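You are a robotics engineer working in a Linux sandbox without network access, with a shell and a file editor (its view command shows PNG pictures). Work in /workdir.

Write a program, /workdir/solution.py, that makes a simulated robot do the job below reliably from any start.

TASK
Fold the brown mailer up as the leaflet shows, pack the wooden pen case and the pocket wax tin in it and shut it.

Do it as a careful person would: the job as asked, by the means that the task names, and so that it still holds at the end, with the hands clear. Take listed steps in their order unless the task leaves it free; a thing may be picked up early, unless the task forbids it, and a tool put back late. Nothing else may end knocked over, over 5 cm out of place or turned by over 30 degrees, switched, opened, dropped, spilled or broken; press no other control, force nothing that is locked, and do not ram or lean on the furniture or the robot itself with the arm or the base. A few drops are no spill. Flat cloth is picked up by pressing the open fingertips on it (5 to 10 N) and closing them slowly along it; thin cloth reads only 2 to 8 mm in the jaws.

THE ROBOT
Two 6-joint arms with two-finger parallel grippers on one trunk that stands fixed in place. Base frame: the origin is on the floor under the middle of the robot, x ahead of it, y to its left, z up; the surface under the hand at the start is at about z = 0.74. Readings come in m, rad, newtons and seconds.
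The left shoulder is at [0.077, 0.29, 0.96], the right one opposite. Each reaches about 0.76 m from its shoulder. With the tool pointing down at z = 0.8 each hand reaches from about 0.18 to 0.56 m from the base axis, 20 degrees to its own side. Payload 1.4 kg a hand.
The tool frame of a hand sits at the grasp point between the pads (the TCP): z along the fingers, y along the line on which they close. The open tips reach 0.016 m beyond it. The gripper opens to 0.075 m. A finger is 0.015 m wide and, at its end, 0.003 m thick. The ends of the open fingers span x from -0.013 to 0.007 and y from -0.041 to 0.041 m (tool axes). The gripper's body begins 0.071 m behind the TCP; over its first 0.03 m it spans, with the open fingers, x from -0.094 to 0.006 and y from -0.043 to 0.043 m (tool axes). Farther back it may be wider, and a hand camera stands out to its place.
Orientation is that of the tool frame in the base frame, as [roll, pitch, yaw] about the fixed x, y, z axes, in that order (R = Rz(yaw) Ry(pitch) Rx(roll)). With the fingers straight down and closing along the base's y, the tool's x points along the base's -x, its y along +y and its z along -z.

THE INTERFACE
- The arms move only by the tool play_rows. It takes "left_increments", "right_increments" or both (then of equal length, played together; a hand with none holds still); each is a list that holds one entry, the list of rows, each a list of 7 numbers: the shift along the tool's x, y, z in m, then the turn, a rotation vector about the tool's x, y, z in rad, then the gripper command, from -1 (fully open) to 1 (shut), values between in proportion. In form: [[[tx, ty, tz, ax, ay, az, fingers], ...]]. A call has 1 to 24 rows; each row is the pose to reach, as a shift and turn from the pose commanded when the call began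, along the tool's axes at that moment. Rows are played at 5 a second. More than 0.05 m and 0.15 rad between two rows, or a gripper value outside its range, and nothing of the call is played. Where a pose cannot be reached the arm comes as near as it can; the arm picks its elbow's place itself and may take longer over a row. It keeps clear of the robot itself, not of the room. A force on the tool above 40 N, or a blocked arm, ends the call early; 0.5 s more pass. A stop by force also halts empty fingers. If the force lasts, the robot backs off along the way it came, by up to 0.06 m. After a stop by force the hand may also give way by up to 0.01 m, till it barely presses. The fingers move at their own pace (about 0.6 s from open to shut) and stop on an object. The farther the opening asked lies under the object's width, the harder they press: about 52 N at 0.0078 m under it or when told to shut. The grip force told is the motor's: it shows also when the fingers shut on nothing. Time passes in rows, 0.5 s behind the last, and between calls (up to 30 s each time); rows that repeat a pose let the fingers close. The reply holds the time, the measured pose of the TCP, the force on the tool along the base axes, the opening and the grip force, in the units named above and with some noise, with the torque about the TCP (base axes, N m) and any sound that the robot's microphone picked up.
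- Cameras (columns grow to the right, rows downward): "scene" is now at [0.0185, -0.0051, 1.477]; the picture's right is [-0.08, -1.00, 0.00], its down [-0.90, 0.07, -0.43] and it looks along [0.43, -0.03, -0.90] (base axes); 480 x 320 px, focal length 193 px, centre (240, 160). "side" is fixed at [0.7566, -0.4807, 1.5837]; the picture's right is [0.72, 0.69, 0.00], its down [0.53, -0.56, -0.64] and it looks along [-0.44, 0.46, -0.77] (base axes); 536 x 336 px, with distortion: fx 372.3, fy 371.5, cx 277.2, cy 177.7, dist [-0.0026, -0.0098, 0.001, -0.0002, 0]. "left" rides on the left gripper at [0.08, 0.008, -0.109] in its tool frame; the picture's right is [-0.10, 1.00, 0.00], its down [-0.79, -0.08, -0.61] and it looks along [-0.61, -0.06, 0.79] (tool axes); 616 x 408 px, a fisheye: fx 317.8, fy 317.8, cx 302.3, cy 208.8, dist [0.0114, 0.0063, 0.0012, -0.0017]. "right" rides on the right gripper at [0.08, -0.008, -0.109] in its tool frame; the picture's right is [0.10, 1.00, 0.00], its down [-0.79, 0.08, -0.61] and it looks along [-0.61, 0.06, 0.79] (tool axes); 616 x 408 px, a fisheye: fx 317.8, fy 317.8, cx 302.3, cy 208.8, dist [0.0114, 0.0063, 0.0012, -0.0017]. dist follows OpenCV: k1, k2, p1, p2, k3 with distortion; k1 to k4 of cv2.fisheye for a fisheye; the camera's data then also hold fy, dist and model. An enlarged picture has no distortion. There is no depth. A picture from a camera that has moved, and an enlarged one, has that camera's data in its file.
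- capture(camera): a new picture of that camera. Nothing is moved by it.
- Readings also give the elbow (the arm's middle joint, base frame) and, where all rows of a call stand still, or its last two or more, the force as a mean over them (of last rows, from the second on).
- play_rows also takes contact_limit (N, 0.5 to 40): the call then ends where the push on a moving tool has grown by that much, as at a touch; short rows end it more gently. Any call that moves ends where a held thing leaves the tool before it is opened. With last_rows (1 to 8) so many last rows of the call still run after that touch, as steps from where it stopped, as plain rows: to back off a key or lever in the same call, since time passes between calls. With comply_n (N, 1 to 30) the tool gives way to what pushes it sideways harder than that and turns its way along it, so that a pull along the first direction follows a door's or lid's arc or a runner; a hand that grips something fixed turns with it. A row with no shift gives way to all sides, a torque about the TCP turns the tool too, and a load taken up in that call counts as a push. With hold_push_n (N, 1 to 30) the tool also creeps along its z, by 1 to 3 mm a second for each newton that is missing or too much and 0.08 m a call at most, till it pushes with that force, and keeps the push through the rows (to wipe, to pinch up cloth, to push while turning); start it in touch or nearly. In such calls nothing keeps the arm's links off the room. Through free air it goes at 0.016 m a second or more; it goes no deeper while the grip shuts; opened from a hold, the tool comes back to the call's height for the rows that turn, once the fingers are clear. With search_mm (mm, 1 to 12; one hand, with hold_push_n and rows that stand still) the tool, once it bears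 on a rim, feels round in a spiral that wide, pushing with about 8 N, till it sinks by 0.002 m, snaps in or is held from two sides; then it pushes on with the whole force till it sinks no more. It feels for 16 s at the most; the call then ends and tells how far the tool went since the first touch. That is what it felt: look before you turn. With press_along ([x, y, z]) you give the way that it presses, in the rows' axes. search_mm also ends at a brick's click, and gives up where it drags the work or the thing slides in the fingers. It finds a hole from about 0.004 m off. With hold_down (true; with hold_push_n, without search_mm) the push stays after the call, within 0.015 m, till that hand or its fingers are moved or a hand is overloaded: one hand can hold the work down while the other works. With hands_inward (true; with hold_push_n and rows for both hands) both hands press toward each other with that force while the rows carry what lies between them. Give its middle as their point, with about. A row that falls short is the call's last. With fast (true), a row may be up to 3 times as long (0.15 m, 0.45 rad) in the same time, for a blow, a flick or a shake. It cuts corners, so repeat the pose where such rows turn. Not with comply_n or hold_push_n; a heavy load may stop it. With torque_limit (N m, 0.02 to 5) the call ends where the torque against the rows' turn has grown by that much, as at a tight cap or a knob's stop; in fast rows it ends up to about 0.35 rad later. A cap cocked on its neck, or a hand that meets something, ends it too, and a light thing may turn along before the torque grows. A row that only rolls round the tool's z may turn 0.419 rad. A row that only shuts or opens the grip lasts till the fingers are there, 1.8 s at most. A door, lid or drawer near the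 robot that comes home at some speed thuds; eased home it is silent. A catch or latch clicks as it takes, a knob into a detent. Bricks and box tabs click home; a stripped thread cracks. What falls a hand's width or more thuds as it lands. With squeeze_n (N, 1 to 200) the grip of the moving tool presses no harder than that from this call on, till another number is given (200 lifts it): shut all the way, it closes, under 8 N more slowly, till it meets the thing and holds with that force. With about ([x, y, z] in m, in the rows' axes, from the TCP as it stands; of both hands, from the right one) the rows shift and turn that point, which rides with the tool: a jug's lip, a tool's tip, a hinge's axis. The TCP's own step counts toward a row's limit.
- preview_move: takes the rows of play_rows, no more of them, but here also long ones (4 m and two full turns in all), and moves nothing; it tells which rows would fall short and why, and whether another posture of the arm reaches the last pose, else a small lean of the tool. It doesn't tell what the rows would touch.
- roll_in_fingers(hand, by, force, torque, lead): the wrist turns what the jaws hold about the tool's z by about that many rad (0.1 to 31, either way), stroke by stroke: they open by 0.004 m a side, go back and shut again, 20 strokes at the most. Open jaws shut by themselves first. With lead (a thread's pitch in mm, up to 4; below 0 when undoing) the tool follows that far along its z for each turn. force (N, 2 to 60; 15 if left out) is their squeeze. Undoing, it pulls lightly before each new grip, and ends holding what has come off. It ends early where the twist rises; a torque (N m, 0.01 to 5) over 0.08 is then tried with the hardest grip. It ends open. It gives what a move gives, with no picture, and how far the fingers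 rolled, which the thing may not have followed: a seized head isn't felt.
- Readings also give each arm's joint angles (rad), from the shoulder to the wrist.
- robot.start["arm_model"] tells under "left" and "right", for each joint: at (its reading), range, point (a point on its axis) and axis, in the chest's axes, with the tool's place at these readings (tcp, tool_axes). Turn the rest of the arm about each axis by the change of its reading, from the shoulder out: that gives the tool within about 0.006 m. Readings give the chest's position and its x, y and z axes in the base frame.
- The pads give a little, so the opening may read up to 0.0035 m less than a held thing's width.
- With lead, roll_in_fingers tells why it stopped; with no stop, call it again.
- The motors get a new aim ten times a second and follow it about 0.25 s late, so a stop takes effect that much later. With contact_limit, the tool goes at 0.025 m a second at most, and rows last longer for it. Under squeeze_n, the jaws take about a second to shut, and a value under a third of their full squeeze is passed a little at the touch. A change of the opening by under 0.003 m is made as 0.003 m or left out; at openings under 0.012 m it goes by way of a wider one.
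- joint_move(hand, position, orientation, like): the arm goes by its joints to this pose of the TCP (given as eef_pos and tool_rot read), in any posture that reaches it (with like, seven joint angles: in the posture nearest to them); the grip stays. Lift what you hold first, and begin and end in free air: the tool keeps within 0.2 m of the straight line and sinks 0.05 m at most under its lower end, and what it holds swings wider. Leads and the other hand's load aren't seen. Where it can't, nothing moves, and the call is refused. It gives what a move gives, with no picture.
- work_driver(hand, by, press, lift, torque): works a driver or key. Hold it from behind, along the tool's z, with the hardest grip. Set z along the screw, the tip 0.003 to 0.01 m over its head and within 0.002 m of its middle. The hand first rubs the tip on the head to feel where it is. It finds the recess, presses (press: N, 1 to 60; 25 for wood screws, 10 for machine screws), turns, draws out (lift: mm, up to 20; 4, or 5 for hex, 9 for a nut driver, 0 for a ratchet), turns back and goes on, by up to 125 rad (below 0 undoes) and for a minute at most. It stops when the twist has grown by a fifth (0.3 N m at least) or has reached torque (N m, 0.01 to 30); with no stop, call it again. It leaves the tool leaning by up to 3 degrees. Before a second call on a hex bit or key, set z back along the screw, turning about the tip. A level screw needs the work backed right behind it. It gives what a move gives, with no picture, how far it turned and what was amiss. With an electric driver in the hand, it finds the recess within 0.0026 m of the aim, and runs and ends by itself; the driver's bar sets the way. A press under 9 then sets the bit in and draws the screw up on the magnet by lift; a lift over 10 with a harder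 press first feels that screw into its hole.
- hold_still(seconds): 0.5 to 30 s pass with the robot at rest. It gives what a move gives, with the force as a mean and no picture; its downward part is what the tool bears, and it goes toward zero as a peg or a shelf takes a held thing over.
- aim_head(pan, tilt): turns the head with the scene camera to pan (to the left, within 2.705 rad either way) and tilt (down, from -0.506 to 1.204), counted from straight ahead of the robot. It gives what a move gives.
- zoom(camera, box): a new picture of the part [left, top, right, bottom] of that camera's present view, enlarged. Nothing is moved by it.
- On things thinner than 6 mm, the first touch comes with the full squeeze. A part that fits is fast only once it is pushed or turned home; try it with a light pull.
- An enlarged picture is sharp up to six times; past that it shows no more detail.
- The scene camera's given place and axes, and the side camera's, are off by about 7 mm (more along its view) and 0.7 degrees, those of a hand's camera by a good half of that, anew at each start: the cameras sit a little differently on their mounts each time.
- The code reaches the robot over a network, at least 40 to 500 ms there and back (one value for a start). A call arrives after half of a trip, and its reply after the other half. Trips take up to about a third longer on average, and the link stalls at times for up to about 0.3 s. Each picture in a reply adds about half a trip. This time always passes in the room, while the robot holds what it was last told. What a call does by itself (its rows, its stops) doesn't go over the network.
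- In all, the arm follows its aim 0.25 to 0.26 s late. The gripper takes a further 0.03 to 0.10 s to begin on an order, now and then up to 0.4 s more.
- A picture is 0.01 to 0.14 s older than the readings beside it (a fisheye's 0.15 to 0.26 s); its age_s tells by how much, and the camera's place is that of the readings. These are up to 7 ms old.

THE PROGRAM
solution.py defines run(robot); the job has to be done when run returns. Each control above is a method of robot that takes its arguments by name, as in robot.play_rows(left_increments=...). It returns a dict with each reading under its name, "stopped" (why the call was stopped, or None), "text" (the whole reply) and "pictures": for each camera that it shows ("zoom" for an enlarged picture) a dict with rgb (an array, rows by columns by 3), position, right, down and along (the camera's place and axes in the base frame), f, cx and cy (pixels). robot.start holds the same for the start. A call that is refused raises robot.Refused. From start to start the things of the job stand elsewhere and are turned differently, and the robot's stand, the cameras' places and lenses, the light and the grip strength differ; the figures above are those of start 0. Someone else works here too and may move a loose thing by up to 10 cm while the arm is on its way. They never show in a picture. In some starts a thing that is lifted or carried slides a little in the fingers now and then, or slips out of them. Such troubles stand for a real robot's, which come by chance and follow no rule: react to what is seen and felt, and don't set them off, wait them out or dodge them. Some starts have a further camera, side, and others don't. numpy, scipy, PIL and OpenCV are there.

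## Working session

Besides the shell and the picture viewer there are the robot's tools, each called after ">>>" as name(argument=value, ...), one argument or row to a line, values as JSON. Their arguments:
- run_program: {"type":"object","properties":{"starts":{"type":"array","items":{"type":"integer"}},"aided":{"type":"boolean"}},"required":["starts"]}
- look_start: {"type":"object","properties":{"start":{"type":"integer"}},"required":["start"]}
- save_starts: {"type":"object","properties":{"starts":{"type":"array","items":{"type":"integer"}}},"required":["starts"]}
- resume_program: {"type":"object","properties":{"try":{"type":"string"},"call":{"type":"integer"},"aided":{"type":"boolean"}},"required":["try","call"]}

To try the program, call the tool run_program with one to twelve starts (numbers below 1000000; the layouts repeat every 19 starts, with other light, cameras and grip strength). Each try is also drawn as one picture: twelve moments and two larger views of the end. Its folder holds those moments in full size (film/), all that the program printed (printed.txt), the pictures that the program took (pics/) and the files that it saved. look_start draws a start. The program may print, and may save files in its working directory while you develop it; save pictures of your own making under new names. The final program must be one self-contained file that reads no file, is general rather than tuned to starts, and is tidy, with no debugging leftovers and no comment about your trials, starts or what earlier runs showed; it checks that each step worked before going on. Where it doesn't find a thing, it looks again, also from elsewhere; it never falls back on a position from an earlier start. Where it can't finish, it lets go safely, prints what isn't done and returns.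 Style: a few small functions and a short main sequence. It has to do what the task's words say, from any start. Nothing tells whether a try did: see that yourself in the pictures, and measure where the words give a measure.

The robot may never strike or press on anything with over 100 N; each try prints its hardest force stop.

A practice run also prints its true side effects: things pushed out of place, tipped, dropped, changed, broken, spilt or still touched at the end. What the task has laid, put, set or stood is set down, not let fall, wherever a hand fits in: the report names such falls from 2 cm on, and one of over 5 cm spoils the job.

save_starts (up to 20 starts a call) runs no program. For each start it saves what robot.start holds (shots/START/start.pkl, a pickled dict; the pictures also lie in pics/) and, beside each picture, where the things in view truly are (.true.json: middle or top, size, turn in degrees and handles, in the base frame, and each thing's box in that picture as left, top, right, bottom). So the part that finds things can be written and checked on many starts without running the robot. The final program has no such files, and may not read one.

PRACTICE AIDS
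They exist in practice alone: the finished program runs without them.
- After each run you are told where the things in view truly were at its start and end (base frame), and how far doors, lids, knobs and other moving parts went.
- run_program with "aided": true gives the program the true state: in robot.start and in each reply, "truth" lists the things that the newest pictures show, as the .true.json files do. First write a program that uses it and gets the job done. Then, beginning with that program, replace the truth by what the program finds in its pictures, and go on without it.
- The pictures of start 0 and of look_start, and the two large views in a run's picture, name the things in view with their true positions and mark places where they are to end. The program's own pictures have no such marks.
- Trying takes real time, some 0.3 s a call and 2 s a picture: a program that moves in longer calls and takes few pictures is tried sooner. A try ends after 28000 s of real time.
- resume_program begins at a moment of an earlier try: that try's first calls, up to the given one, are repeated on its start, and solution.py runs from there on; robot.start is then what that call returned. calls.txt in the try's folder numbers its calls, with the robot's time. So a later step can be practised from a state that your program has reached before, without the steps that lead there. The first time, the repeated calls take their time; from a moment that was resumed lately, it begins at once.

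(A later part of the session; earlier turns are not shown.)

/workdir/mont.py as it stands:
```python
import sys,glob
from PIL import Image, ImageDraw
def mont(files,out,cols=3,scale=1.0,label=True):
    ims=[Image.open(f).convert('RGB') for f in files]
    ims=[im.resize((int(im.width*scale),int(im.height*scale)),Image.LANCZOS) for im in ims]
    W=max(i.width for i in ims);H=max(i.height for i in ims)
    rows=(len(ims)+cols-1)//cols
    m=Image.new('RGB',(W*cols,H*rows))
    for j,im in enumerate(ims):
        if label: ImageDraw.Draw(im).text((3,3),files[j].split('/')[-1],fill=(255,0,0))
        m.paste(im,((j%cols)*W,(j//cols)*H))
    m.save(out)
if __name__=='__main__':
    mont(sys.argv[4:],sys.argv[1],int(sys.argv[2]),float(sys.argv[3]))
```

View /workdir/my/a.png

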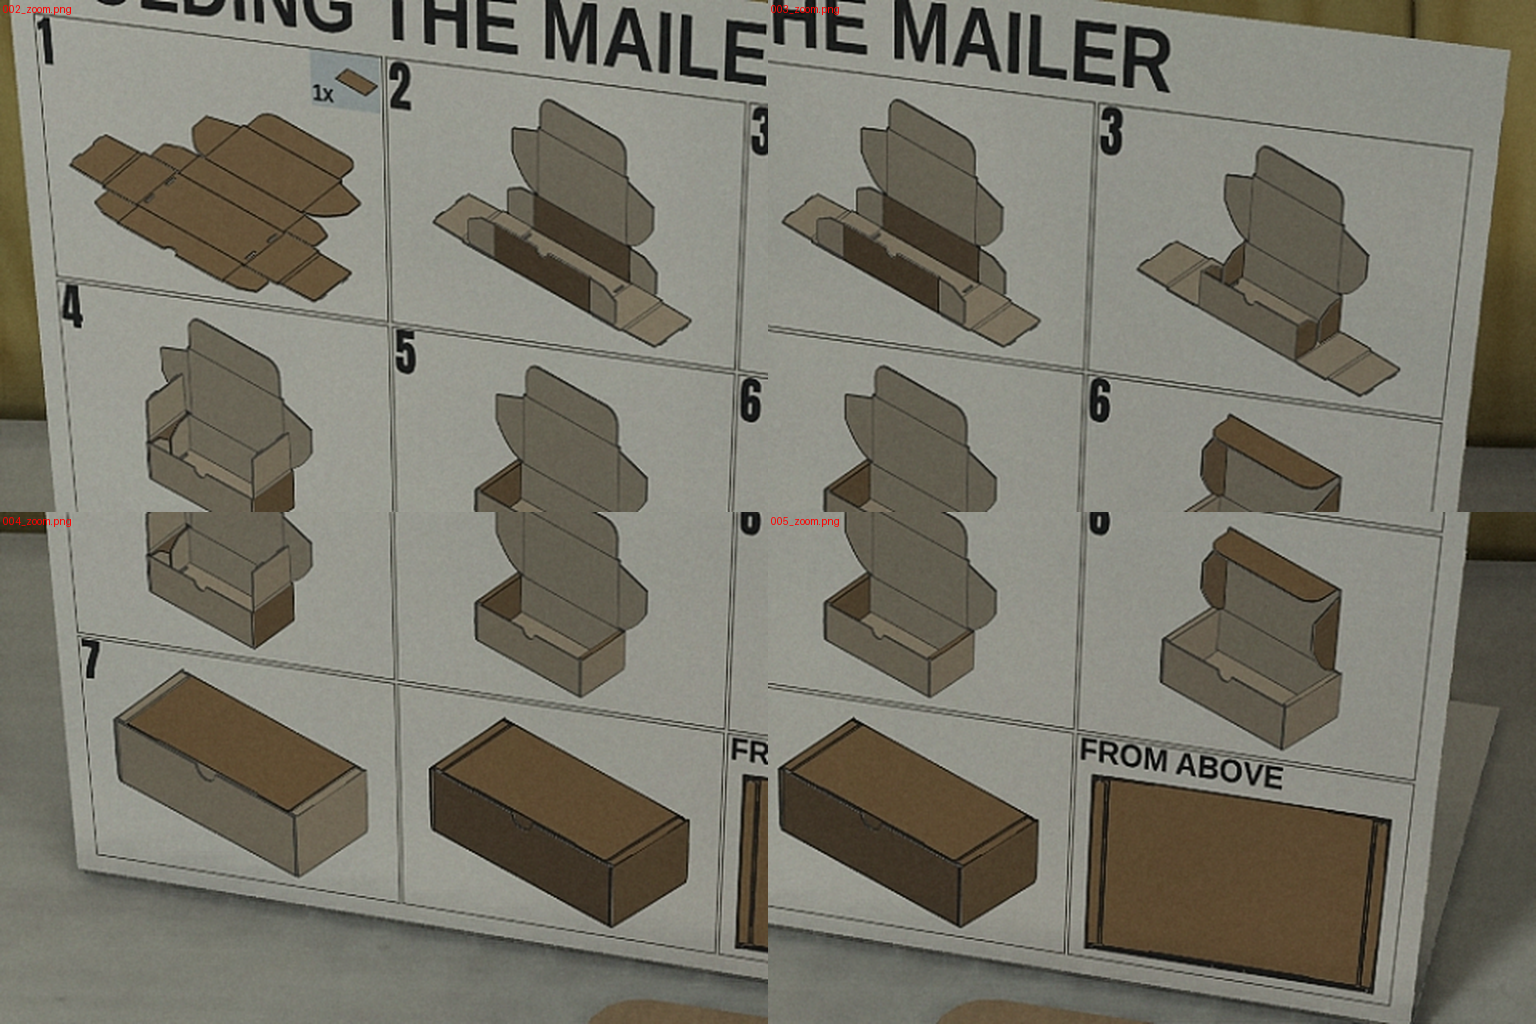

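View /workdir/my/b.png

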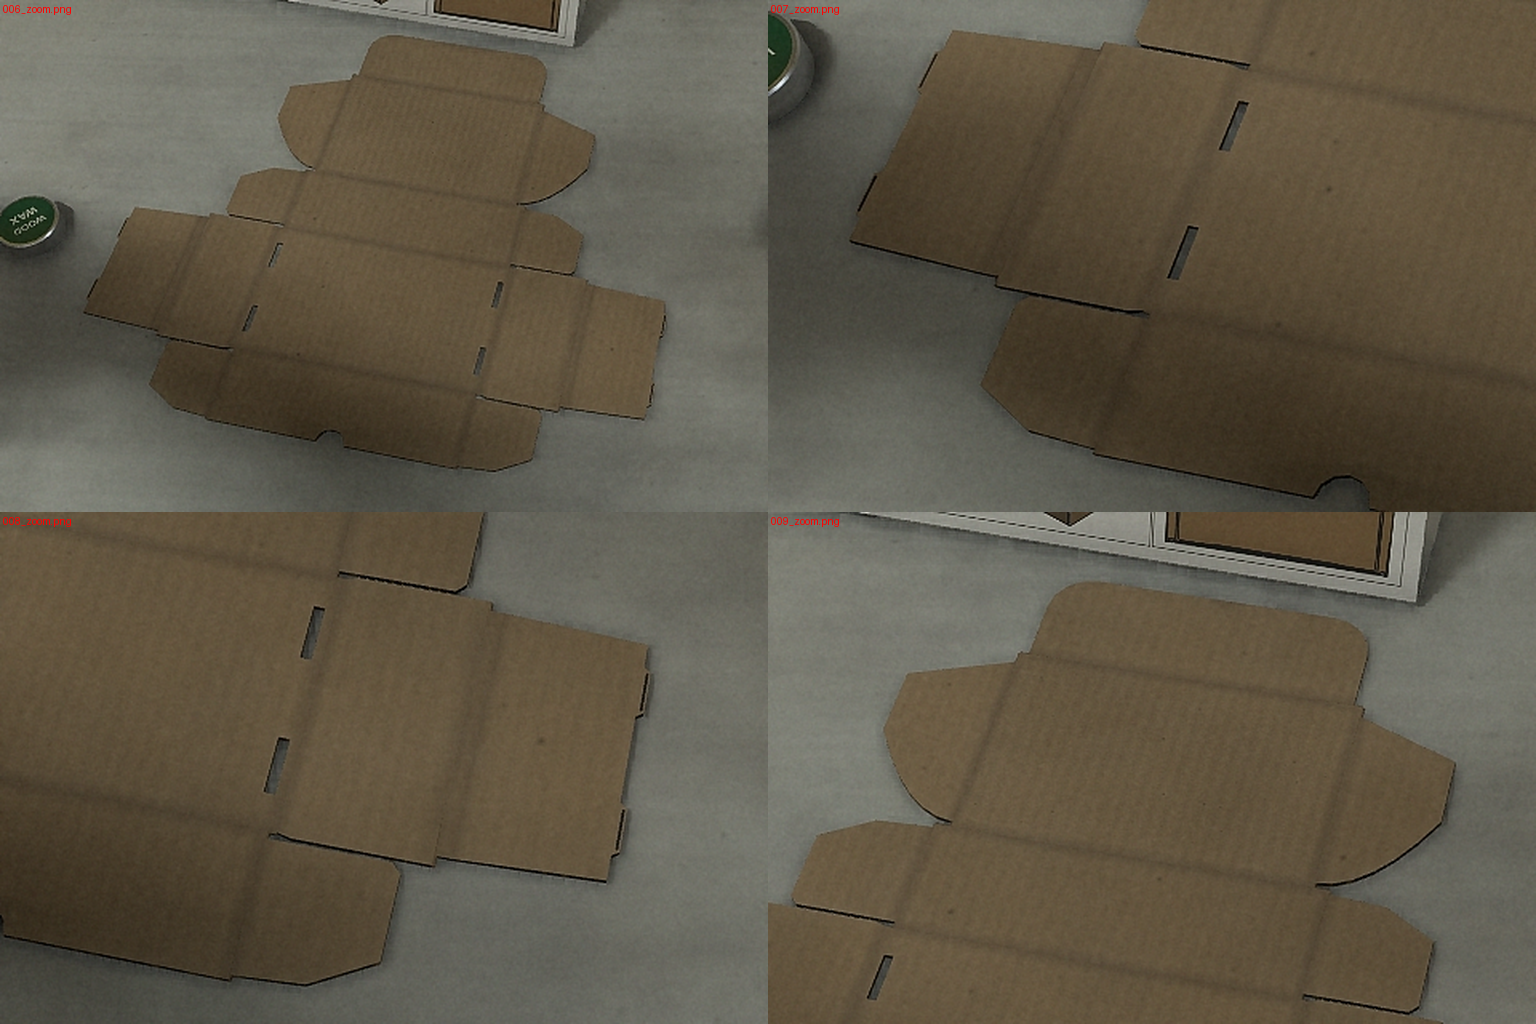

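View /workdir/runs/002_start14/film.png

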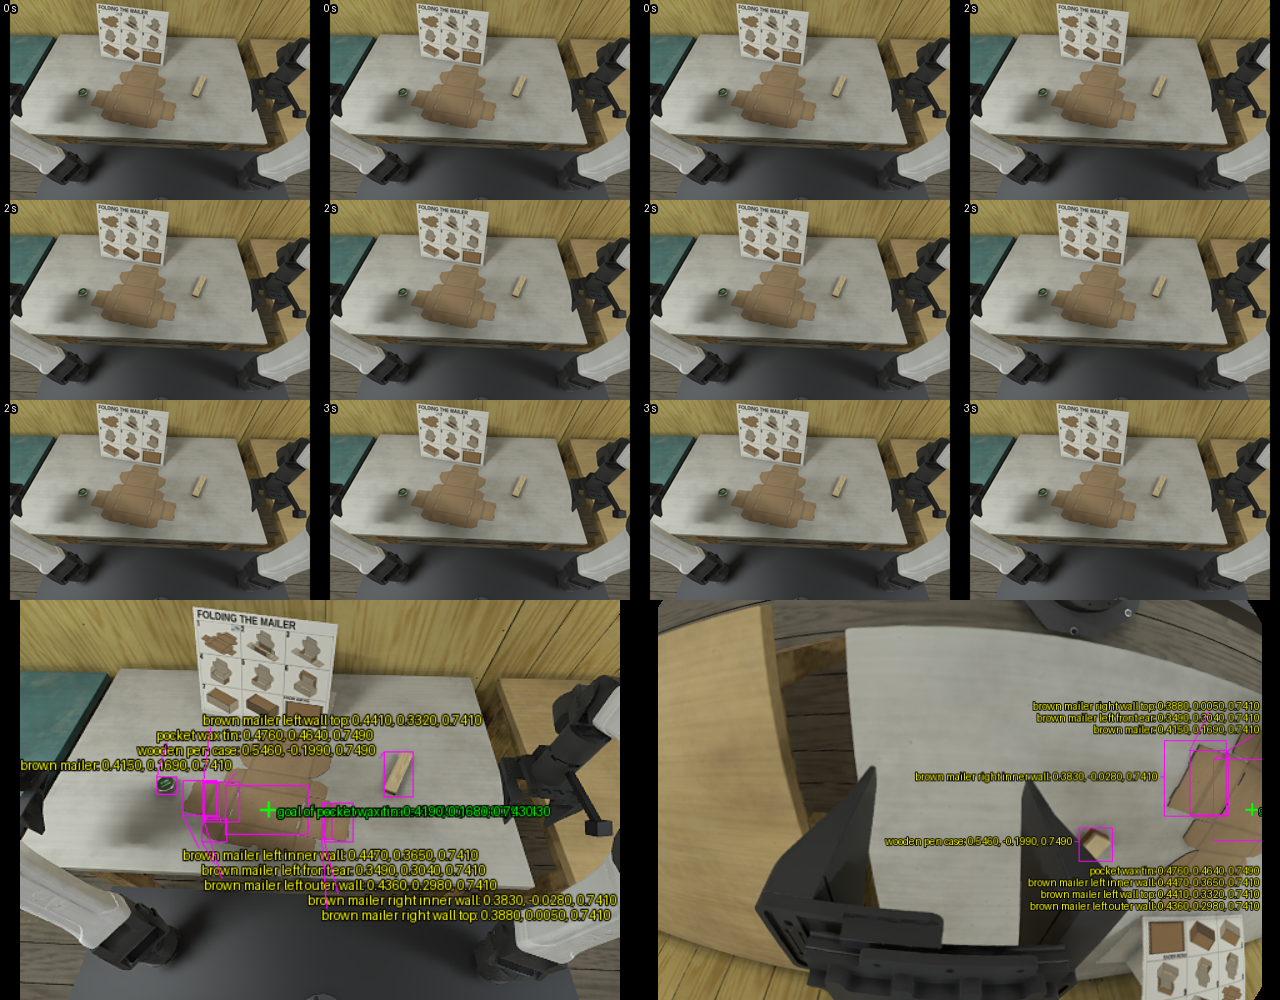

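```bash
cd /workdir; python3 - <<'E'
import json,glob,numpy as np,pickle
from collections import defaultdict
acc=defaultdict(lambda:defaultdict(list))
for i in range(19):
    T={}
    for f in glob.glob(f'/workdir/shots/{i}/pics/*.true.json'):
        for t in json.load(open(f))['things']: T[t['name']]=t
    m=T['brown mailer'];c=np.array(m['centre'])
    a=np.radians(m['yaw'])
    R=np.array([[np.cos(a),-np.sin(a),0],[np.sin(a),np.cos(a),0],[0,0,1]])
    for n,t in T.items():
        if n.startswith('brown mailer '):
            for k in('centre','pivot','top'):
                if k in t: acc[n][k].append(R.T@(np.array(t[k])-c))
            if 'handles' in t: acc[n]['h'].append(R.T@(np.array(t['handles'][0])-c))
            if 'axis' in t: acc[n]['axis'].append(R.T@np.array(t['axis'])/1000)
    d=pickle.load(open(f'shots/{i}/start.pkl','rb'))
    print(i,list(d['pictures']),d['left_eef_pos'],d['left_tool_rot'],d['right_eef_pos'],d['right_tool_rot'],d['head pan, tilt'],d['chest position'],d['pictures']['scene']['f'],d['pictures']['scene']['position'], d['pictures']['left']['f'])
np.set_printoptions(precision=1,suppress=True)
for n in sorted(acc):
    print(n,{k:(np.mean(v,0)*1000,len(v)) for k,v in acc[n].items()})
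E
```

```text
0 ['scene', 'right', 'left', 'side'] [0.3071, 0.1245, 0.9757] [-3.128, -0.005, 3.127] [0.3064, -0.126, 0.9853] [3.129, -0.005, -3.126] [-0.08, 1.127] [-0.0003, 0.0001, 0.9598] 193.4 [ 0.0185 -0.0051  1.477 ] 317.8
1 ['scene', 'right', 'left', 'side'] [0.2747, 0.4441, 0.9867] [3.134, -0.012, -3.128] [0.3049, -0.542, 0.9505] [-3.131, 0.009, 3.127] [-0.066, 1.178] [0.0, 0.0001, 0.9599] 229.3 [ 0.0145 -0.0039  1.4738] 317.8
2 ['scene', 'right', 'left', 'side'] [0.2652, 0.0655, 0.9944] [-3.133, 0.002, 3.131] [0.3577, -0.1618, 0.9494] [3.129, -0.005, -3.129] [-0.044, 1.136] [-0.0001, -0.0002, 0.96] 187.6 [ 0.0179 -0.0029  1.4765] 317.8
3 ['scene', 'right', 'left', 'side'] [0.3463, 0.191, 0.9505] [-3.14, 0.002, 3.131] [0.3162, -0.0989, 0.9512] [3.128, -0.003, -3.124] [0.112, 1.176] [-0.0, -0.0001, 0.9599] 242.5 [0.0145 0.0068 1.4741] 317.8
4 ['scene', 'right', 'left', 'side'] [0.3157, 0.1001, 0.9504] [-3.128, -0.007, 3.126] [0.2902, -0.5597, 0.9514] [-3.131, 0.011, 3.124] [-0.225, 1.154] [-0.0, 0.0, 0.9601] 232.7 [ 0.015  -0.0141  1.4754] 317.8
5 ['scene', 'right', 'left', 'side'] [0.3177, 0.2385, 0.977] [3.134, 0.005, 3.136] [0.318, -0.0987, 0.9494] [-3.138, 0.005, -3.124] [-0.058, 1.147] [0.0, 0.0001, 0.96] 208.1 [ 0.017  -0.0036  1.4758] 317.8
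6 ['scene', 'right', 'left', 'side'] [0.3723, 0.2925, 0.9499] [3.138, 0.007, 3.136] [0.2705, -0.031, 0.9497] [3.142, 0.008, -3.124] [0.271, 1.141] [0.0, 0.0, 0.9599] 240.7 [0.0153 0.017  1.4761] 317.8
7 ['scene', 'right', 'left', 'side'] [0.2887, 0.1674, 0.9891] [-3.135, 0.0, 3.131] [0.2747, -0.4394, 1.0027] [3.142, -0.019, 3.128] [0.045, 0.962] [0.0001, -0.0001, 0.96] 186.9 [0.0305 0.0035 1.4888] 317.8
8 ['scene', 'right', 'left', 'side'] [0.3193, 0.1008, 0.9501] [3.142, 0.003, 3.131] [0.2921, -0.5597, 0.952] [-3.133, 0.009, 3.126] [0.208, 1.154] [-0.0002, 0.0001, 0.9602] 184.8 [0.0153 0.013  1.4754] 317.8
9 ['scene', 'right', 'left', 'side'] [0.2572, 0.4726, 0.9734] [3.133, -0.009, -3.128] [0.3116, -0.1162, 0.9496] [3.14, 0.002, -3.124] [-0.187, 0.873] [-0.0, 0.0, 0.96] 211.2 [ 0.0348 -0.0153  1.4959] 317.8
10 ['scene', 'right', 'left', 'side'] [0.3194, 0.0845, 0.9518] [-3.128, -0.007, 3.128] [0.2857, -0.5675, 0.9516] [-3.131, 0.012, 3.128] [-0.03, 1.091] [0.0, -0.0001, 0.96] 245.5 [ 0.0215 -0.002   1.4795] 317.8
11 ['scene', 'right', 'left', 'side'] [0.2884, 0.4257, 0.981] [3.135, -0.007, -3.131] [0.3513, -0.256, 0.9496] [-3.131, 0.004, -3.134] [-0.393, 1.068] [0.0001, -0.0, 0.96] 197.7 [ 0.0179 -0.0264  1.4809] 317.8
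12 ['scene', 'right', 'left', 'side'] [0.3115, 0.1168, 0.984] [-3.133, -0.002, 3.128] [0.3594, -0.1591, 0.95] [3.129, -0.004, -3.128] [0.079, 1.105] [-0.0001, 0.0001, 0.9601] 188.2 [0.0202 0.0051 1.4785] 317.8
13 ['scene', 'right', 'left', 'side'] [0.305, 0.1311, 0.9496] [-3.131, 0.0, 3.126] [0.2536, -0.4762, 0.9866] [-3.133, -0.002, 3.128] [0.131, 1.009] [0.0001, -0.0002, 0.9601] 232.6 [0.0269 0.0096 1.4853] 317.8
14 ['scene', 'right', 'left', 'side'] [0.2411, 0.5961, 0.9496] [3.131, 0.008, -3.126] [0.3015, -0.3886, 0.9453] [3.14, -0.025, 3.129] [0.049, 1.04] [0.0001, 0.0001, 0.96] 243.7 [0.0251 0.0035 1.4829] 317.8
15 ['scene', 'right', 'left', 'side'] [0.2294, 0.5017, 1.005] [3.137, -0.009, -3.128] [0.2886, -0.4228, 0.9479] [-3.138, -0.023, 3.129] [0.136, 1.021] [0.0001, 0.0, 0.96] 190.3 [0.0259 0.0098 1.4844] 317.8
16 ['scene', 'right', 'left', 'side'] [0.3431, 0.5028, 0.9524] [3.126, 0.012, -3.128] [0.3068, -0.126, 0.9505] [3.127, -0.002, -3.128] [-0.066, 0.963] [0.0, -0.0001, 0.9603] 199.5 [ 0.0304 -0.0051  1.4887] 317.8
17 ['scene', 'right', 'left', 'side'] [0.3411, 0.2982, 0.973] [3.133, 0.003, 3.134] [0.2685, 0.0034, 0.9512] [3.133, -0.009, -3.121] [-0.058, 0.962] [0.0001, -0.0001, 0.96] 182.3 [ 0.0306 -0.0045  1.4888] 317.8
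18 ['scene', 'right', 'left', 'side'] [0.3254, 0.5269, 0.9511] [3.123, 0.002, -3.128] [0.3269, -0.5251, 0.953] [-3.126, 0.009, 3.126] [-0.124, 1.098] [0.0, 0.0001, 0.96] 198.7 [ 0.0205 -0.0083  1.479 ] 317.8
brown mailer back wall {'centre': (array([-0.3, 88.1,  0. ]), 14), 'pivot': (array([-0.1, 57.5,  0. ]), 14), 'axis': (array([1., 0., 0.]), 14)}
brown mailer front wall {'centre': (array([ -0.2, -87.7,   0. ]), 12), 'pivot': (array([ -0.2, -57.5,   0. ]), 12), 'axis': (array([-1., -0.,  0.]), 12)}
brown mailer inside {'top': (array([0.1, 4. , 2. ]), 19)}
brown mailer left back ear {'centre': (array([-123.1,   86.3,    0. ]), 13), 'pivot': (array([-97.4,  88.6,   0. ]), 13), 'h': (array([-143.1,   82.5,    0. ]), 13), 'axis': (array([-0.,  1.,  0.]), 13)}
brown mailer left front ear {'centre': (array([-122.8,  -86.8,    0. ]), 16), 'pivot': (array([-97.3, -88.9,   0. ]), 16), 'h': (array([-142.8,  -82.8,    0. ]), 16), 'axis': (array([-0.,  1.,  0.]), 16)}
brown mailer left inner wall {'centre': (array([-198.6,   -0.2,    0. ]), 16), 'pivot': (array([-168.7,   -0.2,    0. ]), 16), 'h': (array([-220.9,   -0.3,    0. ]), 16), 'axis': (array([-0.,  1.,  0.]), 16)}
brown mailer left lid wing {'centre': (array([-112.5,  174.9,    0. ]), 9), 'pivot': (array([-89.9, 172.6,   0. ]), 9), 'h': (array([-133.8,  186.8,    0. ]), 9), 'axis': (array([-0.,  1.,  0.]), 9)}
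brown mailer left outer wall {'centre': (array([-131.5,   -0.1,    0. ]), 17), 'pivot': (array([-100.7,   -0. ,    0. ]), 17), 'axis': (array([-0.,  1.,  0.]), 17)}
brown mailer left wall top {'centre': (array([-165.3,   -0.3,    0. ]), 18), 'pivot': (array([-161.7,   -0.3,    0. ]), 18), 'axis': (array([-0.,  1.,  0.]), 18)}
brown mailer lid {'centre': (array([ -0.3, 174.4,   0. ]), 8), 'pivot': (array([ -0.3, 118.6,   0. ]), 8), 'axis': (array([1., 0., 0.]), 8)}
brown mailer right back ear {'centre': (array([122.7,  86.8,   0. ]), 16), 'pivot': (array([97.2, 88.7,  0. ]), 16), 'h': (array([142.6,  83. ,   0. ]), 16), 'axis': (array([ 0., -1.,  0.]), 16)}
brown mailer right front ear {'centre': (array([123. , -86.6,   0. ]), 13), 'pivot': (array([ 97.3, -88.8,   0. ]), 13), 'h': (array([143. , -82.6,   0. ]), 13), 'axis': (array([ 0., -1.,  0.]), 13)}
brown mailer right inner wall {'centre': (array([198.7,   0.1,   0. ]), 15), 'pivot': (array([168.9,   0. ,   0. ]), 15), 'h': (array([221.1,   0.2,   0. ]), 15), 'axis': (array([ 0., -1.,  0.]), 15)}
brown mailer right lid wing {'centre': (array([111.4, 175.3,   0. ]), 8), 'pivot': (array([ 89.1, 172.7,   0. ]), 8), 'h': (array([133. , 187.2,   0. ]), 8), 'axis': (array([ 0., -1.,  0.]), 8)}
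brown mailer right outer wall {'centre': (array([131.5,   0.2,   0. ]), 16), 'pivot': (array([100.8,   0.2,   0. ]), 16), 'axis': (array([ 0., -1.,  0.]), 16)}
brown mailer right wall top {'centre': (array([165.6,   0.3,   0. ]), 14), 'pivot': (array([161.9,   0.2,   0. ]), 14), 'axis': (array([ 0., -1.,  0.]), 14)}
brown mailer tuck flap {'centre': (array([ -1.3, 256.9,   0. ]), 3), 'pivot': (array([ -0.9, 230. ,   0. ]), 3), 'h': (array([ -1.1, 276.5,   0. ]), 3), 'axis': (array([1., 0., 0.]), 3)}
```

```bash
cd /workdir; python3 mont.py my/a.png 3 1.2 shots/{0,1,2,3,4,5}/pics/000_side.png;  python3 mont.py my/b.png 2 1.3 shots/{0,5}/pics/000_{left,right}.png
```

```text
(no output)
```

View /workdir/my/a.png

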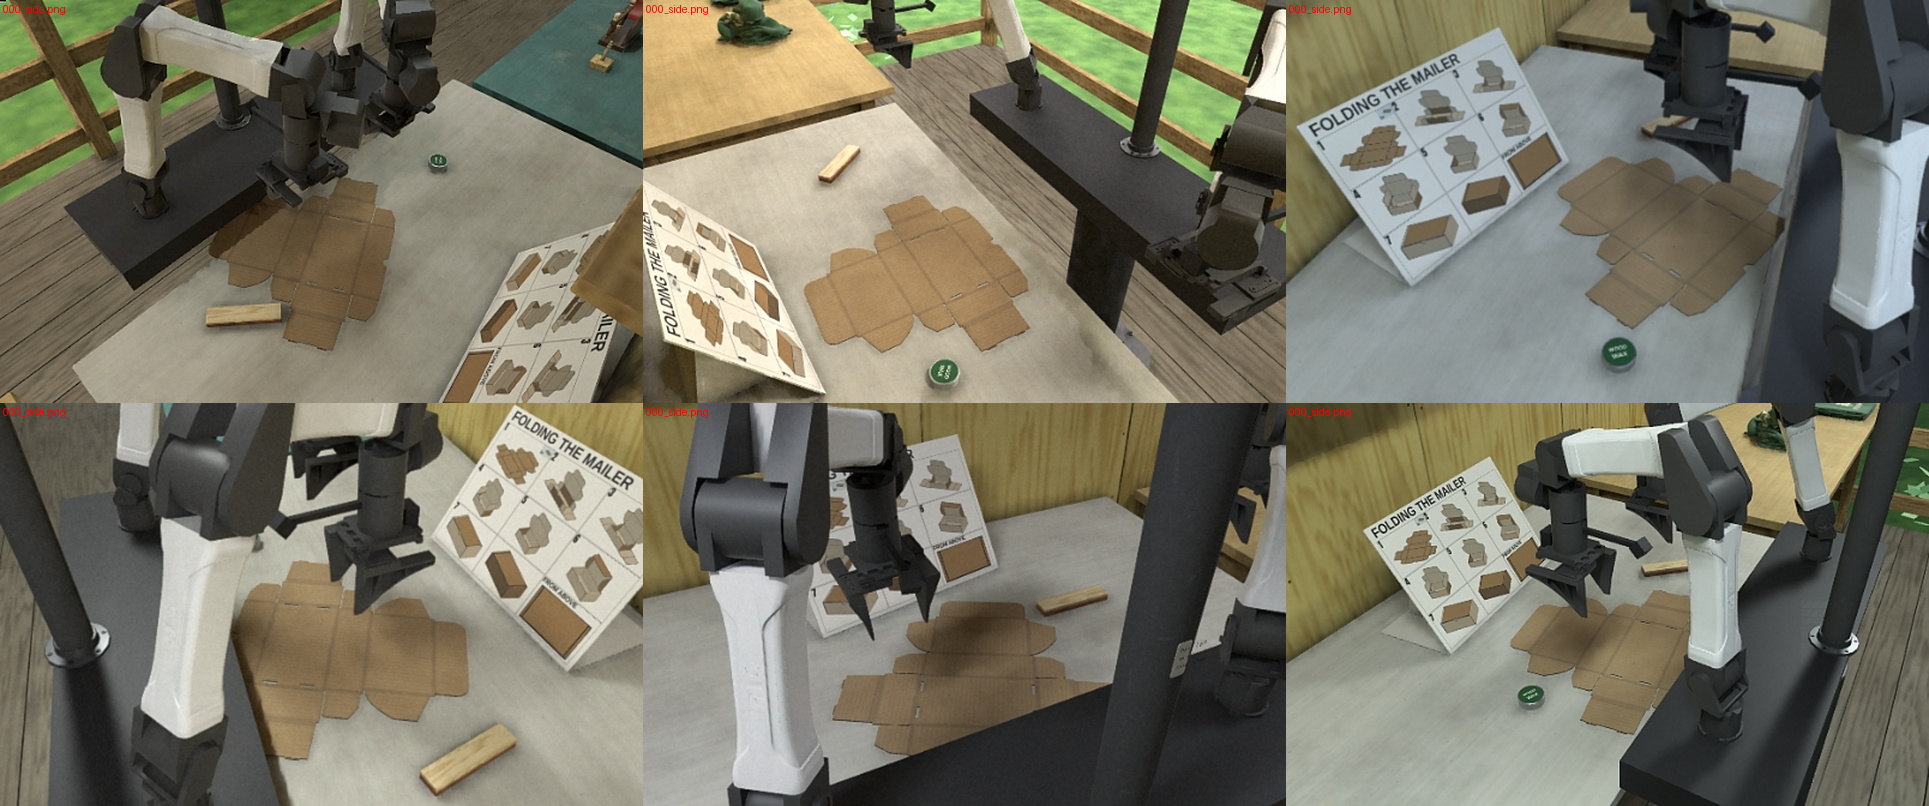

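View /workdir/my/b.png

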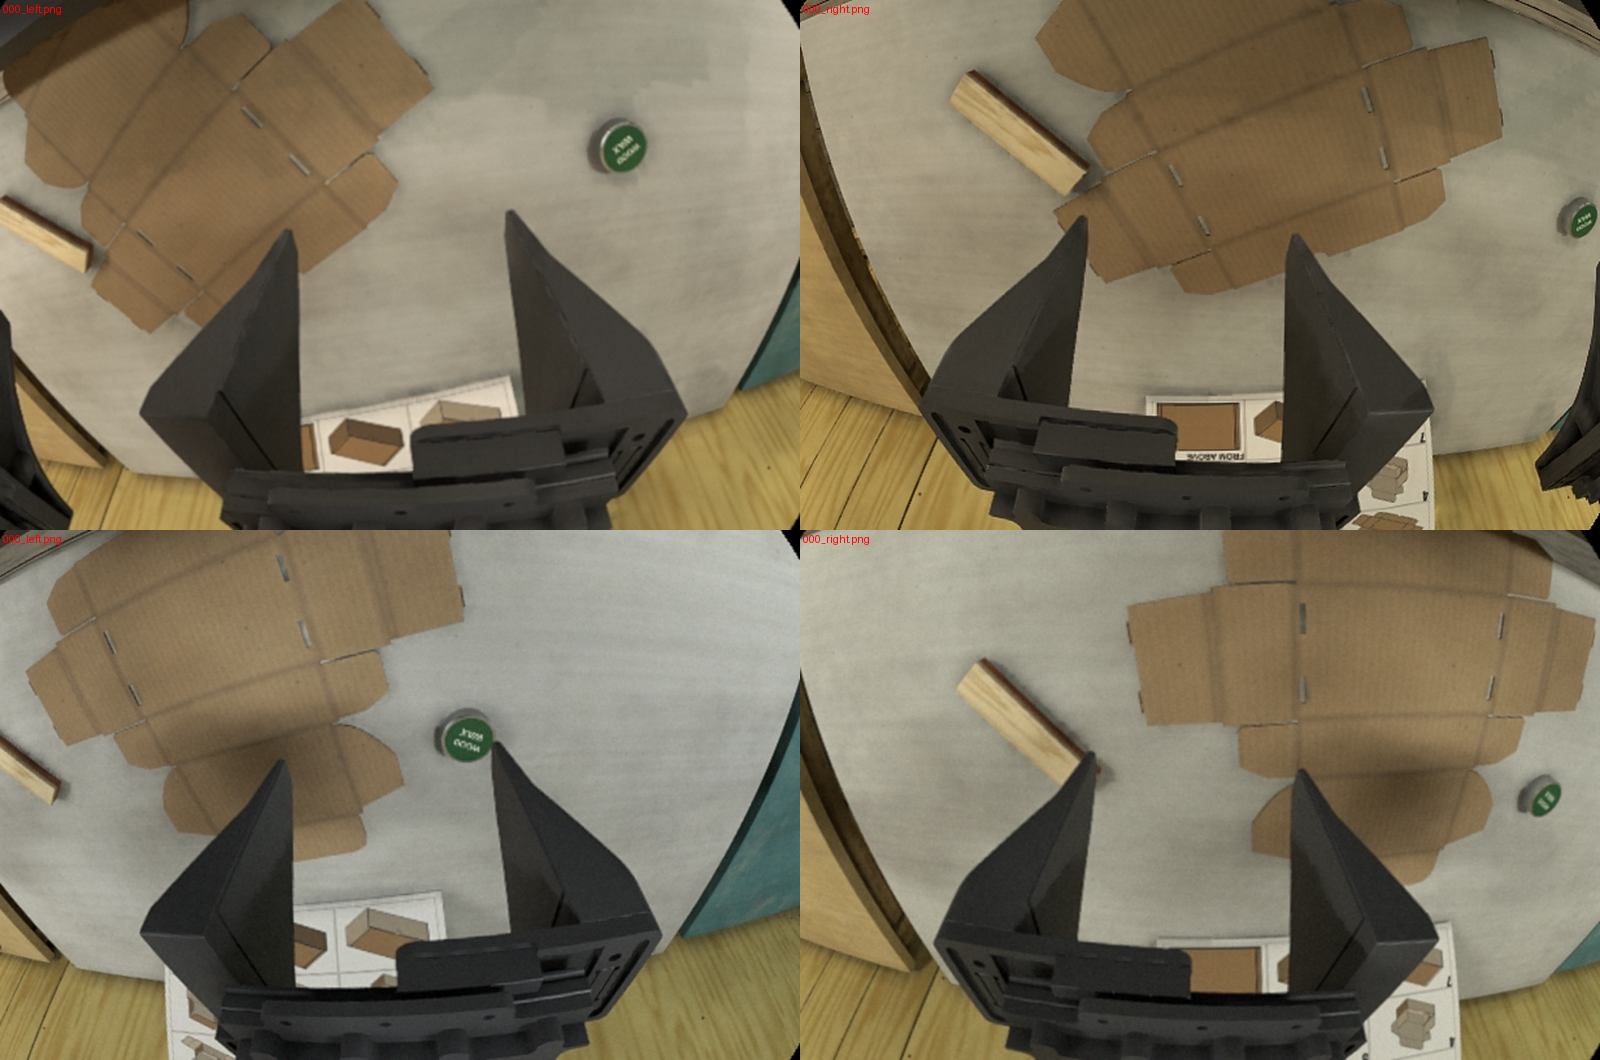

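```bash
cd /workdir; cat > rect.py <<'E'
import json,numpy as np,cv2
def load(p):
    d=json.load(open(p+'.json')); d={k:(np.array(v) if isinstance(v,list) else v) for k,v in d.items()}
    d['rgb']=cv2.imread(p+'.png')[:,:,::-1].copy(); return d
def proj(d,P):
    q=(P-d['position'])@np.array([d['right'],d['down'],d['along']]).T
    return np.stack([d['f']*q[...,0]/q[...,2]+d['cx'],d['f']*q[...,1]/q[...,2]+d['cy']],-1)
if __name__=='__main__':
    s=3
    X,Y=np.meshgrid(np.arange(-250,250,1/s),np.arange(305,-135,-1/s))
    a=np.radians(-99);c=np.array([.415,.169])
    P=np.stack([c[0]+(np.cos(a)*X-np.sin(a)*Y)/1000,c[1]+(np.sin(a)*X+np.cos(a)*Y)/1000,np.full(X.shape,.743)],-1)
    out=np.zeros(X.shape+(3,),np.uint8)
    for k in (6,7,8,9):
        d=load(f'runs/002_start14/pics/00{k}_zoom'); uv=proj(d,P).astype(np.float32)
        im=cv2.remap(d['rgb'],uv[...,0]-.5,uv[...,1]-.5,cv2.INTER_CUBIC)
        m=(uv[...,0]>2)&(uv[...,0]<478)&(uv[...,1]>2)&(uv[...,1]<318)
        out[m]=im[m]
    out=np.clip(out*1.6,0,255).astype(np.uint8)
    cv2.imwrite('my/rect.png',out[:,:,::-1])
E
python3 rect.py
```

```text
(no output)
```

View /workdir/my/rect.png

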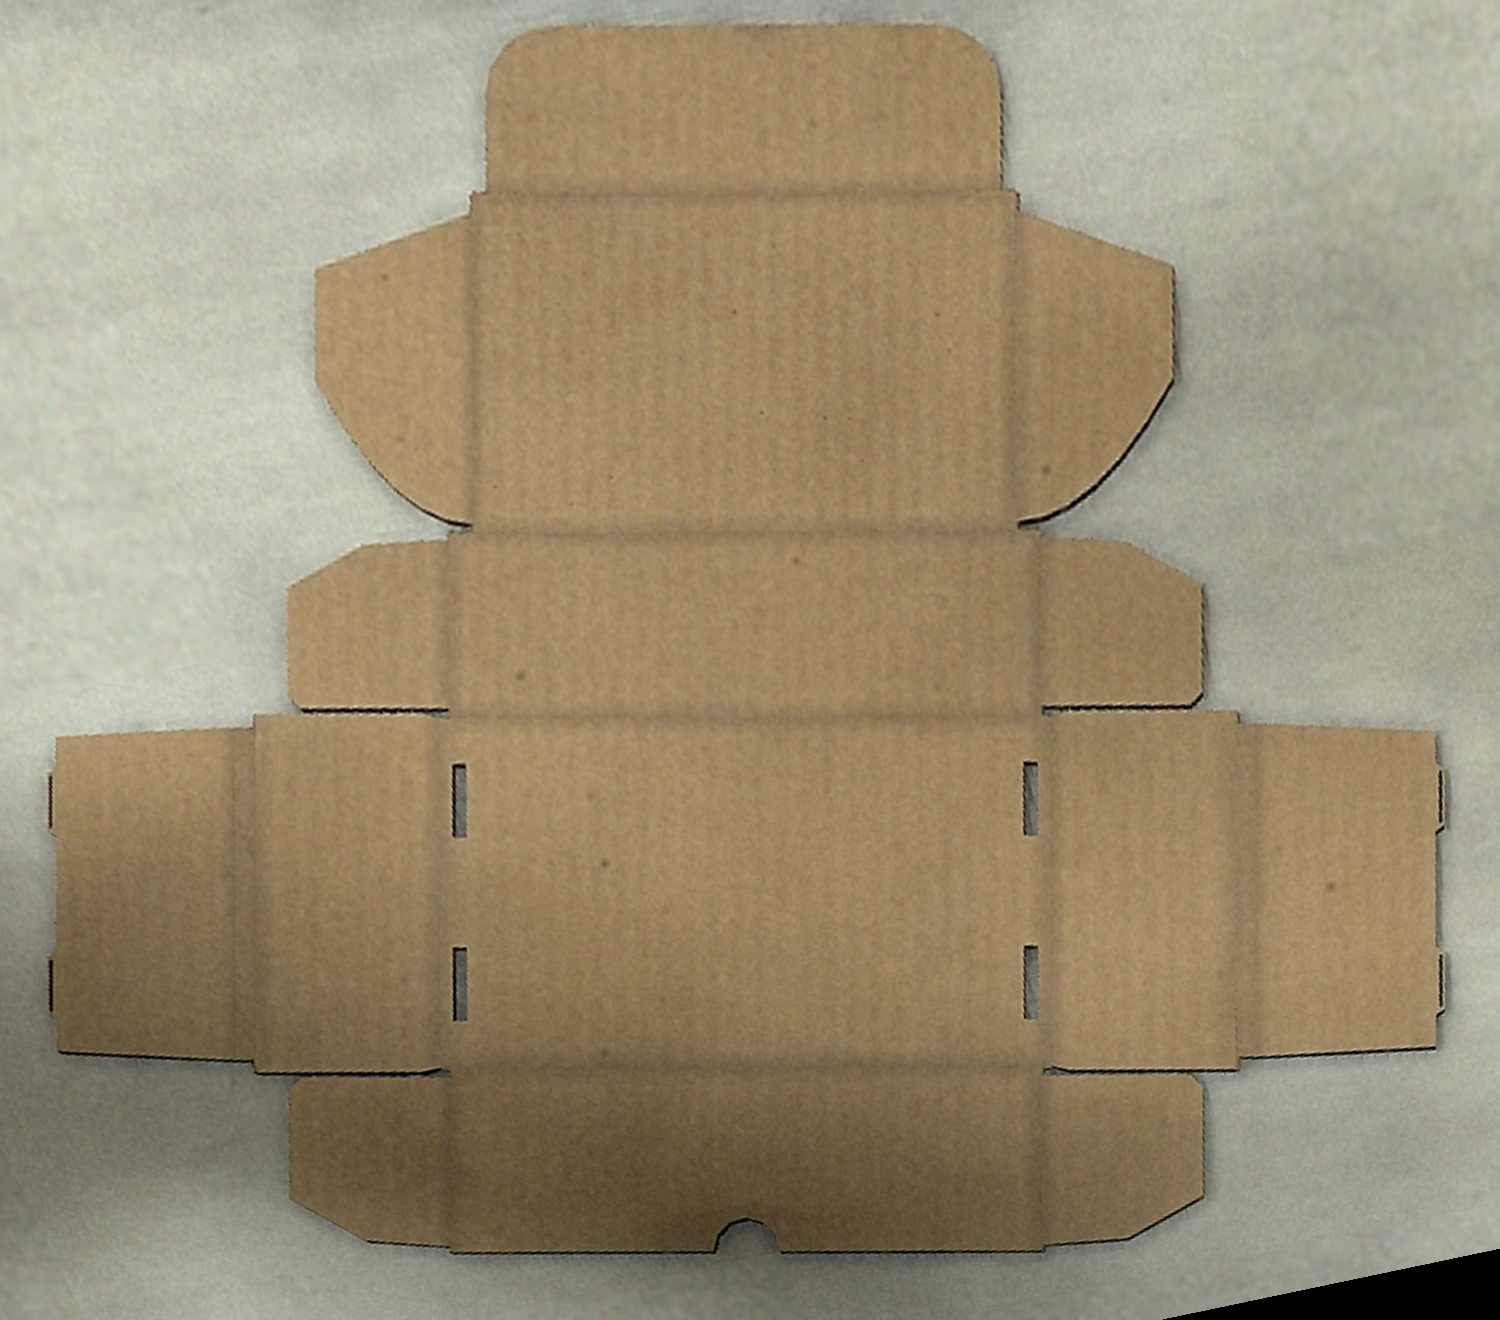

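```bash
cd /workdir; python3 - <<'E'
import pickle,numpy as np
from scipy.spatial.transform import Rotation as Ro
np.set_printoptions(precision=4,suppress=True)
def fk_all(m,q):
    T=np.eye(4);out=[]
    for p,a,q0,qq in zip(m['point'],m['axis'],m['at'],q):
        p=np.array(p);a=np.array(a)
        out.append((T[:3,:3]@p+T[:3,3],T[:3,:3]@a))
        R=Ro.from_rotvec(a*(qq-q0)).as_matrix();S=np.eye(4);S[:3,:3]=R;S[:3,3]=p-R@p
        T=T@S
    E=np.eye(4);E[:3,:3]=np.array(m['tool_axes']).T;E[:3,3]=m['tcp']
    return out,T@E
for s in (0,5):
  d=pickle.load(open(f'shots/{s}/start.pkl','rb'))
  for h in('left','right'):
    o,T=fk_all(d['arm_model'][h],[0,0,0,np.pi/2,0,np.pi/2,0])
    print(h);[print(p,a) for p,a in o];print(T)
E
```

```text
left
[ 0.06    0.3    -0.0409] [ 0.  0. -1.]
[0.08 0.3  0.  ] [0.0001 1.     0.    ]
[0.08 0.3  0.  ] [0. 0. 0.]
[0.08  0.3   0.264] [0.0001 1.     0.    ]
[0.3249 0.2999 0.324 ] [0.0001 1.     0.    ]
[0.399  0.3    0.3635] [ 0. -0.  1.]
[0.4342 0.3    0.324 ] [-1.      0.0001 -0.    ]
[[ 0.      0.      1.      0.5653]
 [ 0.      1.     -0.0001  0.2999]
 [-1.      0.      0.      0.2801]
 [ 0.      0.      0.      1.    ]]
right
[ 0.06   -0.3    -0.0409] [0. 0. 1.]
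[ 0.08 -0.3   0.  ] [0.0001 1.     0.    ]
[ 0.08 -0.3   0.  ] [0. 0. 0.]
[ 0.08  -0.3    0.264] [0.0001 1.     0.    ]
[ 0.325 -0.3    0.324] [0.0001 1.     0.    ]
[ 0.399  -0.2999  0.3635] [-0.0001  0.     -1.    ]
[ 0.4343 -0.3     0.324 ] [ 1.     -0.0001 -0.0001]
[[-0.0001  0.0001  1.      0.5652]
 [-0.0001  1.     -0.0001 -0.3   ]
 [-1.     -0.0001 -0.0001  0.28  ]
 [ 0.      0.      0.      1.    ]]
left
[ 0.06    0.3    -0.0409] [ 0.  0. -1.]
[0.08 0.3  0.  ] [0.0001 1.     0.    ]
[0.08 0.3  0.  ] [0. 0. 0.]
[0.08  0.3   0.264] [0.0001 1.     0.    ]
[0.325  0.2999 0.324 ] [ 0.0001  1.     -0.    ]
[0.399  0.3    0.3635] [ 0.0001 -0.      1.    ]
[0.4343 0.2999 0.324 ] [-1.      0.      0.0001]
[[-0.0001  0.0001  1.      0.5652]
 [-0.      1.     -0.      0.3   ]
 [-1.      0.     -0.0001  0.28  ]
 [ 0.      0.      0.      1.    ]]
right
[ 0.06   -0.3    -0.0409] [0. 0. 1.]
[ 0.08 -0.3   0.  ] [-0.  1.  0.]
[ 0.08 -0.3   0.  ] [0. 0. 0.]
[ 0.08   -0.3     0.2639] [-0.  1. -0.]
[ 0.325 -0.3    0.324] [-0.  1. -0.]
[ 0.399  -0.3     0.3635] [-0.0001 -0.     -1.    ]
[ 0.4343 -0.3     0.324 ] [ 1.     -0.0001 -0.    ]
[[-0.0001  0.      1.      0.5653]
 [-0.      1.     -0.0001 -0.3   ]
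 [-1.     -0.0001 -0.      0.28  ]
 [ 0.      0.      0.      1.    ]]
```

```bash
cd /workdir; mkdir -p src; cat > src/kin.py <<'E'
import numpy as np
from scipy.spatial.transform import Rotation as Ro

SIDE = {'left': 1.0, 'right': -1.0}
Q_LO = np.array([-2.583, -1.535, 0.035, -1.535, 0.035, -2.059])
Q_HI = np.array([3.019, 2.059, 3.054, 1.535, 3.106, 2.059])


def rot(axis, deg):
    axis = np.eye(3)['xyz'.index(axis)] if isinstance(axis, str) else np.asarray(axis, float)
    return Ro.from_rotvec(np.radians(deg) * axis / np.linalg.norm(axis)).as_matrix()


def pose(p=(0, 0, 0), R=np.eye(3)):
    T = np.eye(4)
    T[:3, :3], T[:3, 3] = R, p
    return T


def inv(T):
    return pose(-T[:3, :3].T @ T[:3, 3], T[:3, :3].T)


def apply(T, P):
    return np.asarray(P, float) @ T[:3, :3].T + T[:3, 3]


def rotvec(R):
    return Ro.from_matrix(R).as_rotvec()


def joints(hand, T):
    """Joint angles (elbow up) for the tool pose T, or None beyond reach."""
    s = SIDE[hand]
    R = T[:3, :3]
    w = T[:3, 3] - R @ [0.044, 0, 0.1663] - [0.06, 0.3 * s, 0.96]
    az = np.arctan2(w[1], w[0])
    Rz = rot('z', -np.degrees(az))
    z = Rz @ R[:, 2]
    pitch, yaw = np.arctan2(-z[2], z[0]), np.arcsin(np.clip(z[1], -1, 1))
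    if pitch < -np.pi / 2:
        pitch += 2 * np.pi
    r = np.hypot(w[0], w[1]) - 0.02 - 0.074 * np.cos(pitch)
    h = w[2] + 0.074 * np.sin(pitch)
    a, b, d = 0.264, np.hypot(0.245, 0.06), np.hypot(r, h)
    if not abs(a - b) < d < a + b:
        return None
    up = np.arctan2(h, r) + np.arccos((a * a + d * d - b * b) / (2 * a * d))
    fore = up - np.pi + np.arccos((a * a + b * b - d * d) / (2 * a * b)) - np.arctan2(0.06, 0.245)
    q2 = np.pi / 2 - up
    F = Rz.T @ rot('y', np.degrees(pitch)) @ rot('z', np.degrees(yaw))
    y = F.T @ R[:, 1]
    return np.array([-s * az, q2, np.pi / 2 - fore - q2, pitch + fore, np.pi / 2 + s * yaw,
                     -s * np.arctan2(y[2], y[1])])


def margin(hand, T):
    """How far (rad) the pose stays from the joint limits and from the stretched elbow."""
    q = joints(hand, T)
    return -1.0 if q is None else min((q - Q_LO).min(), (Q_HI - q).min(), q[2] - 0.3)
E
python3 - <<'E'
import sys;sys.path.insert(0,'/workdir/src')
from kin import *
import pickle
np.set_printoptions(precision=3,suppress=True)
for s in (0,1,14):
  d=pickle.load(open(f'/workdir/shots/{s}/start.pkl','rb'))
  for h in SIDE:
    T=pose(d[h+'_eef_pos'],Ro.from_euler('xyz',d[h+'_tool_rot']).as_matrix())
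    print(joints(h,T),d[h+'_joint angles'])
D=np.diag([-1.,1,-1])
# reach maps, left hand
def show(R,z=0.76):
    for x in np.arange(0.70,0.14,-0.04):
        print('%.2f '%x,''.join('#' if (m:=margin('left',pose([x,y,z],R)))>0.2 else '+' if m>0 else '.' for y in np.arange(0.4,-0.31,-0.025)))
for name,R in [('down',D),('yaw-90',rot('z',-90)@D),('yaw+90',rot('z',90)@D),('fwd30',rot('y',-30)@D),('back30',rot('y',30)@D),('toright45',rot('x',-45)@D),('toleft30',rot('x',30)@D)]:
    print(name, R[:,2]); show(R)
E
```

```text
[0.537 0.258 1.551 1.33  1.557 0.523] [0.536, 0.258, 0.0, 1.552, 1.328, 1.555, 0.524]
[0.535 0.254 1.518 1.368 1.557 0.519] [0.536, 0.255, 0.0, 1.518, 1.367, 1.557, 0.52]
[-0.503  0.098  1.698  1.352  1.583 -0.489] [-0.503, 0.098, 0.0, 1.698, 1.353, 1.583, -0.489]
[-0.697  0.397  1.463  1.268  1.573 -0.683] [-0.696, 0.398, 0.0, 1.461, 1.269, 1.574, -0.684]
[-0.922  0.378  1.493  1.257  1.571 -0.906] [-0.922, 0.377, 0.0, 1.492, 1.257, 1.571, -0.906]
[-0.3    0.135  1.824  1.207  1.576 -0.287] [-0.298, 0.134, 0.0, 1.824, 1.208, 1.576, -0.286]
down [ 0.  0. -1.]
0.70  .............................
0.66  .............................
0.62  .............................
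0.58  .............................
0.54  +#######+....................
0.50  #############+...............
0.46  ################.............
0.42  ##################...........
0.38  ####################.........
0.34  #####################+.......
0.30  ######################+......
0.26  #######################+.....
0.22  ########################.....
0.18  #########################....
yaw-90 [ 0.  0. -1.]
0.70  .............................
0.66  .............................
0.62  .............................
0.58  #######+.....................
0.54  ############.................
0.50  ###############..............
0.46  #################............
0.42  ##################+..........
0.38  ####################.........
0.34  #####################........
0.30  ######################.......
0.26  ######################+......
0.22  +######################......
0.18  ++++++#################+.....
yaw+90 [ 0.  0. -1.]
0.70  .............................
0.66  .............................
0.62  .............................
0.58  .+########+..................
0.54  ############++++.............
0.50  ###########+++++.............
0.46  ###########++++..............
0.42  ###########+++...............
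0.38  ##########+++................
0.34  ##########++.................
0.30  #########++..................
0.26  #########++..................
0.22  ########++...................
0.18  ###++++++....................
fwd30 [ 0.5    0.    -0.866]
0.70  .............................
0.66  #########+...................
0.62  ##############...............
0.58  #################............
0.54  ###################..........
0.50  ####################+........
0.46  ######################.......
0.42  #######################......
0.38  ########################.....
0.34  ########################.....
0.30  #########################....
0.26  #+++++++#################....
0.22  ++.....+++################...
0.18  +.......+++###############...
back30 [-0.5    0.    -0.866]
0.70  .............................
0.66  .............................
0.62  .............................
0.58  .............................
0.54  .............................
0.50  .............................
0.46  .............................
0.42  .............................
0.38  ++++#++++++++................
0.34  #############+++.............
0.30  ################++...........
0.26  ###################+.........
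0.22  #####################+.......
0.18  ######################+......
toright45 [ 0.    -0.707 -0.707]
0.70  .............................
0.66  .............................
0.62  .............................
0.58  .............................
0.54  .......##########............
0.50  ...+#################........
0.46  ++######################.....
0.42  ##########################...
0.38  ###########################..
0.34  ############################+
0.30  #############################
0.26  #############################
0.22  #############################
0.18  ##########+++################
toleft30 [ 0.     0.5   -0.866]
0.70  .............................
0.66  .............................
0.62  .............................
0.58  .............................
0.54  ###+.........................
0.50  ########+....................
0.46  ##########+..................
0.42  ############+................
0.38  #############++..............
0.34  ###############+.............
0.30  ################+............
0.26  ################++...........
0.22  #################++..........
0.18  #################++..........
```

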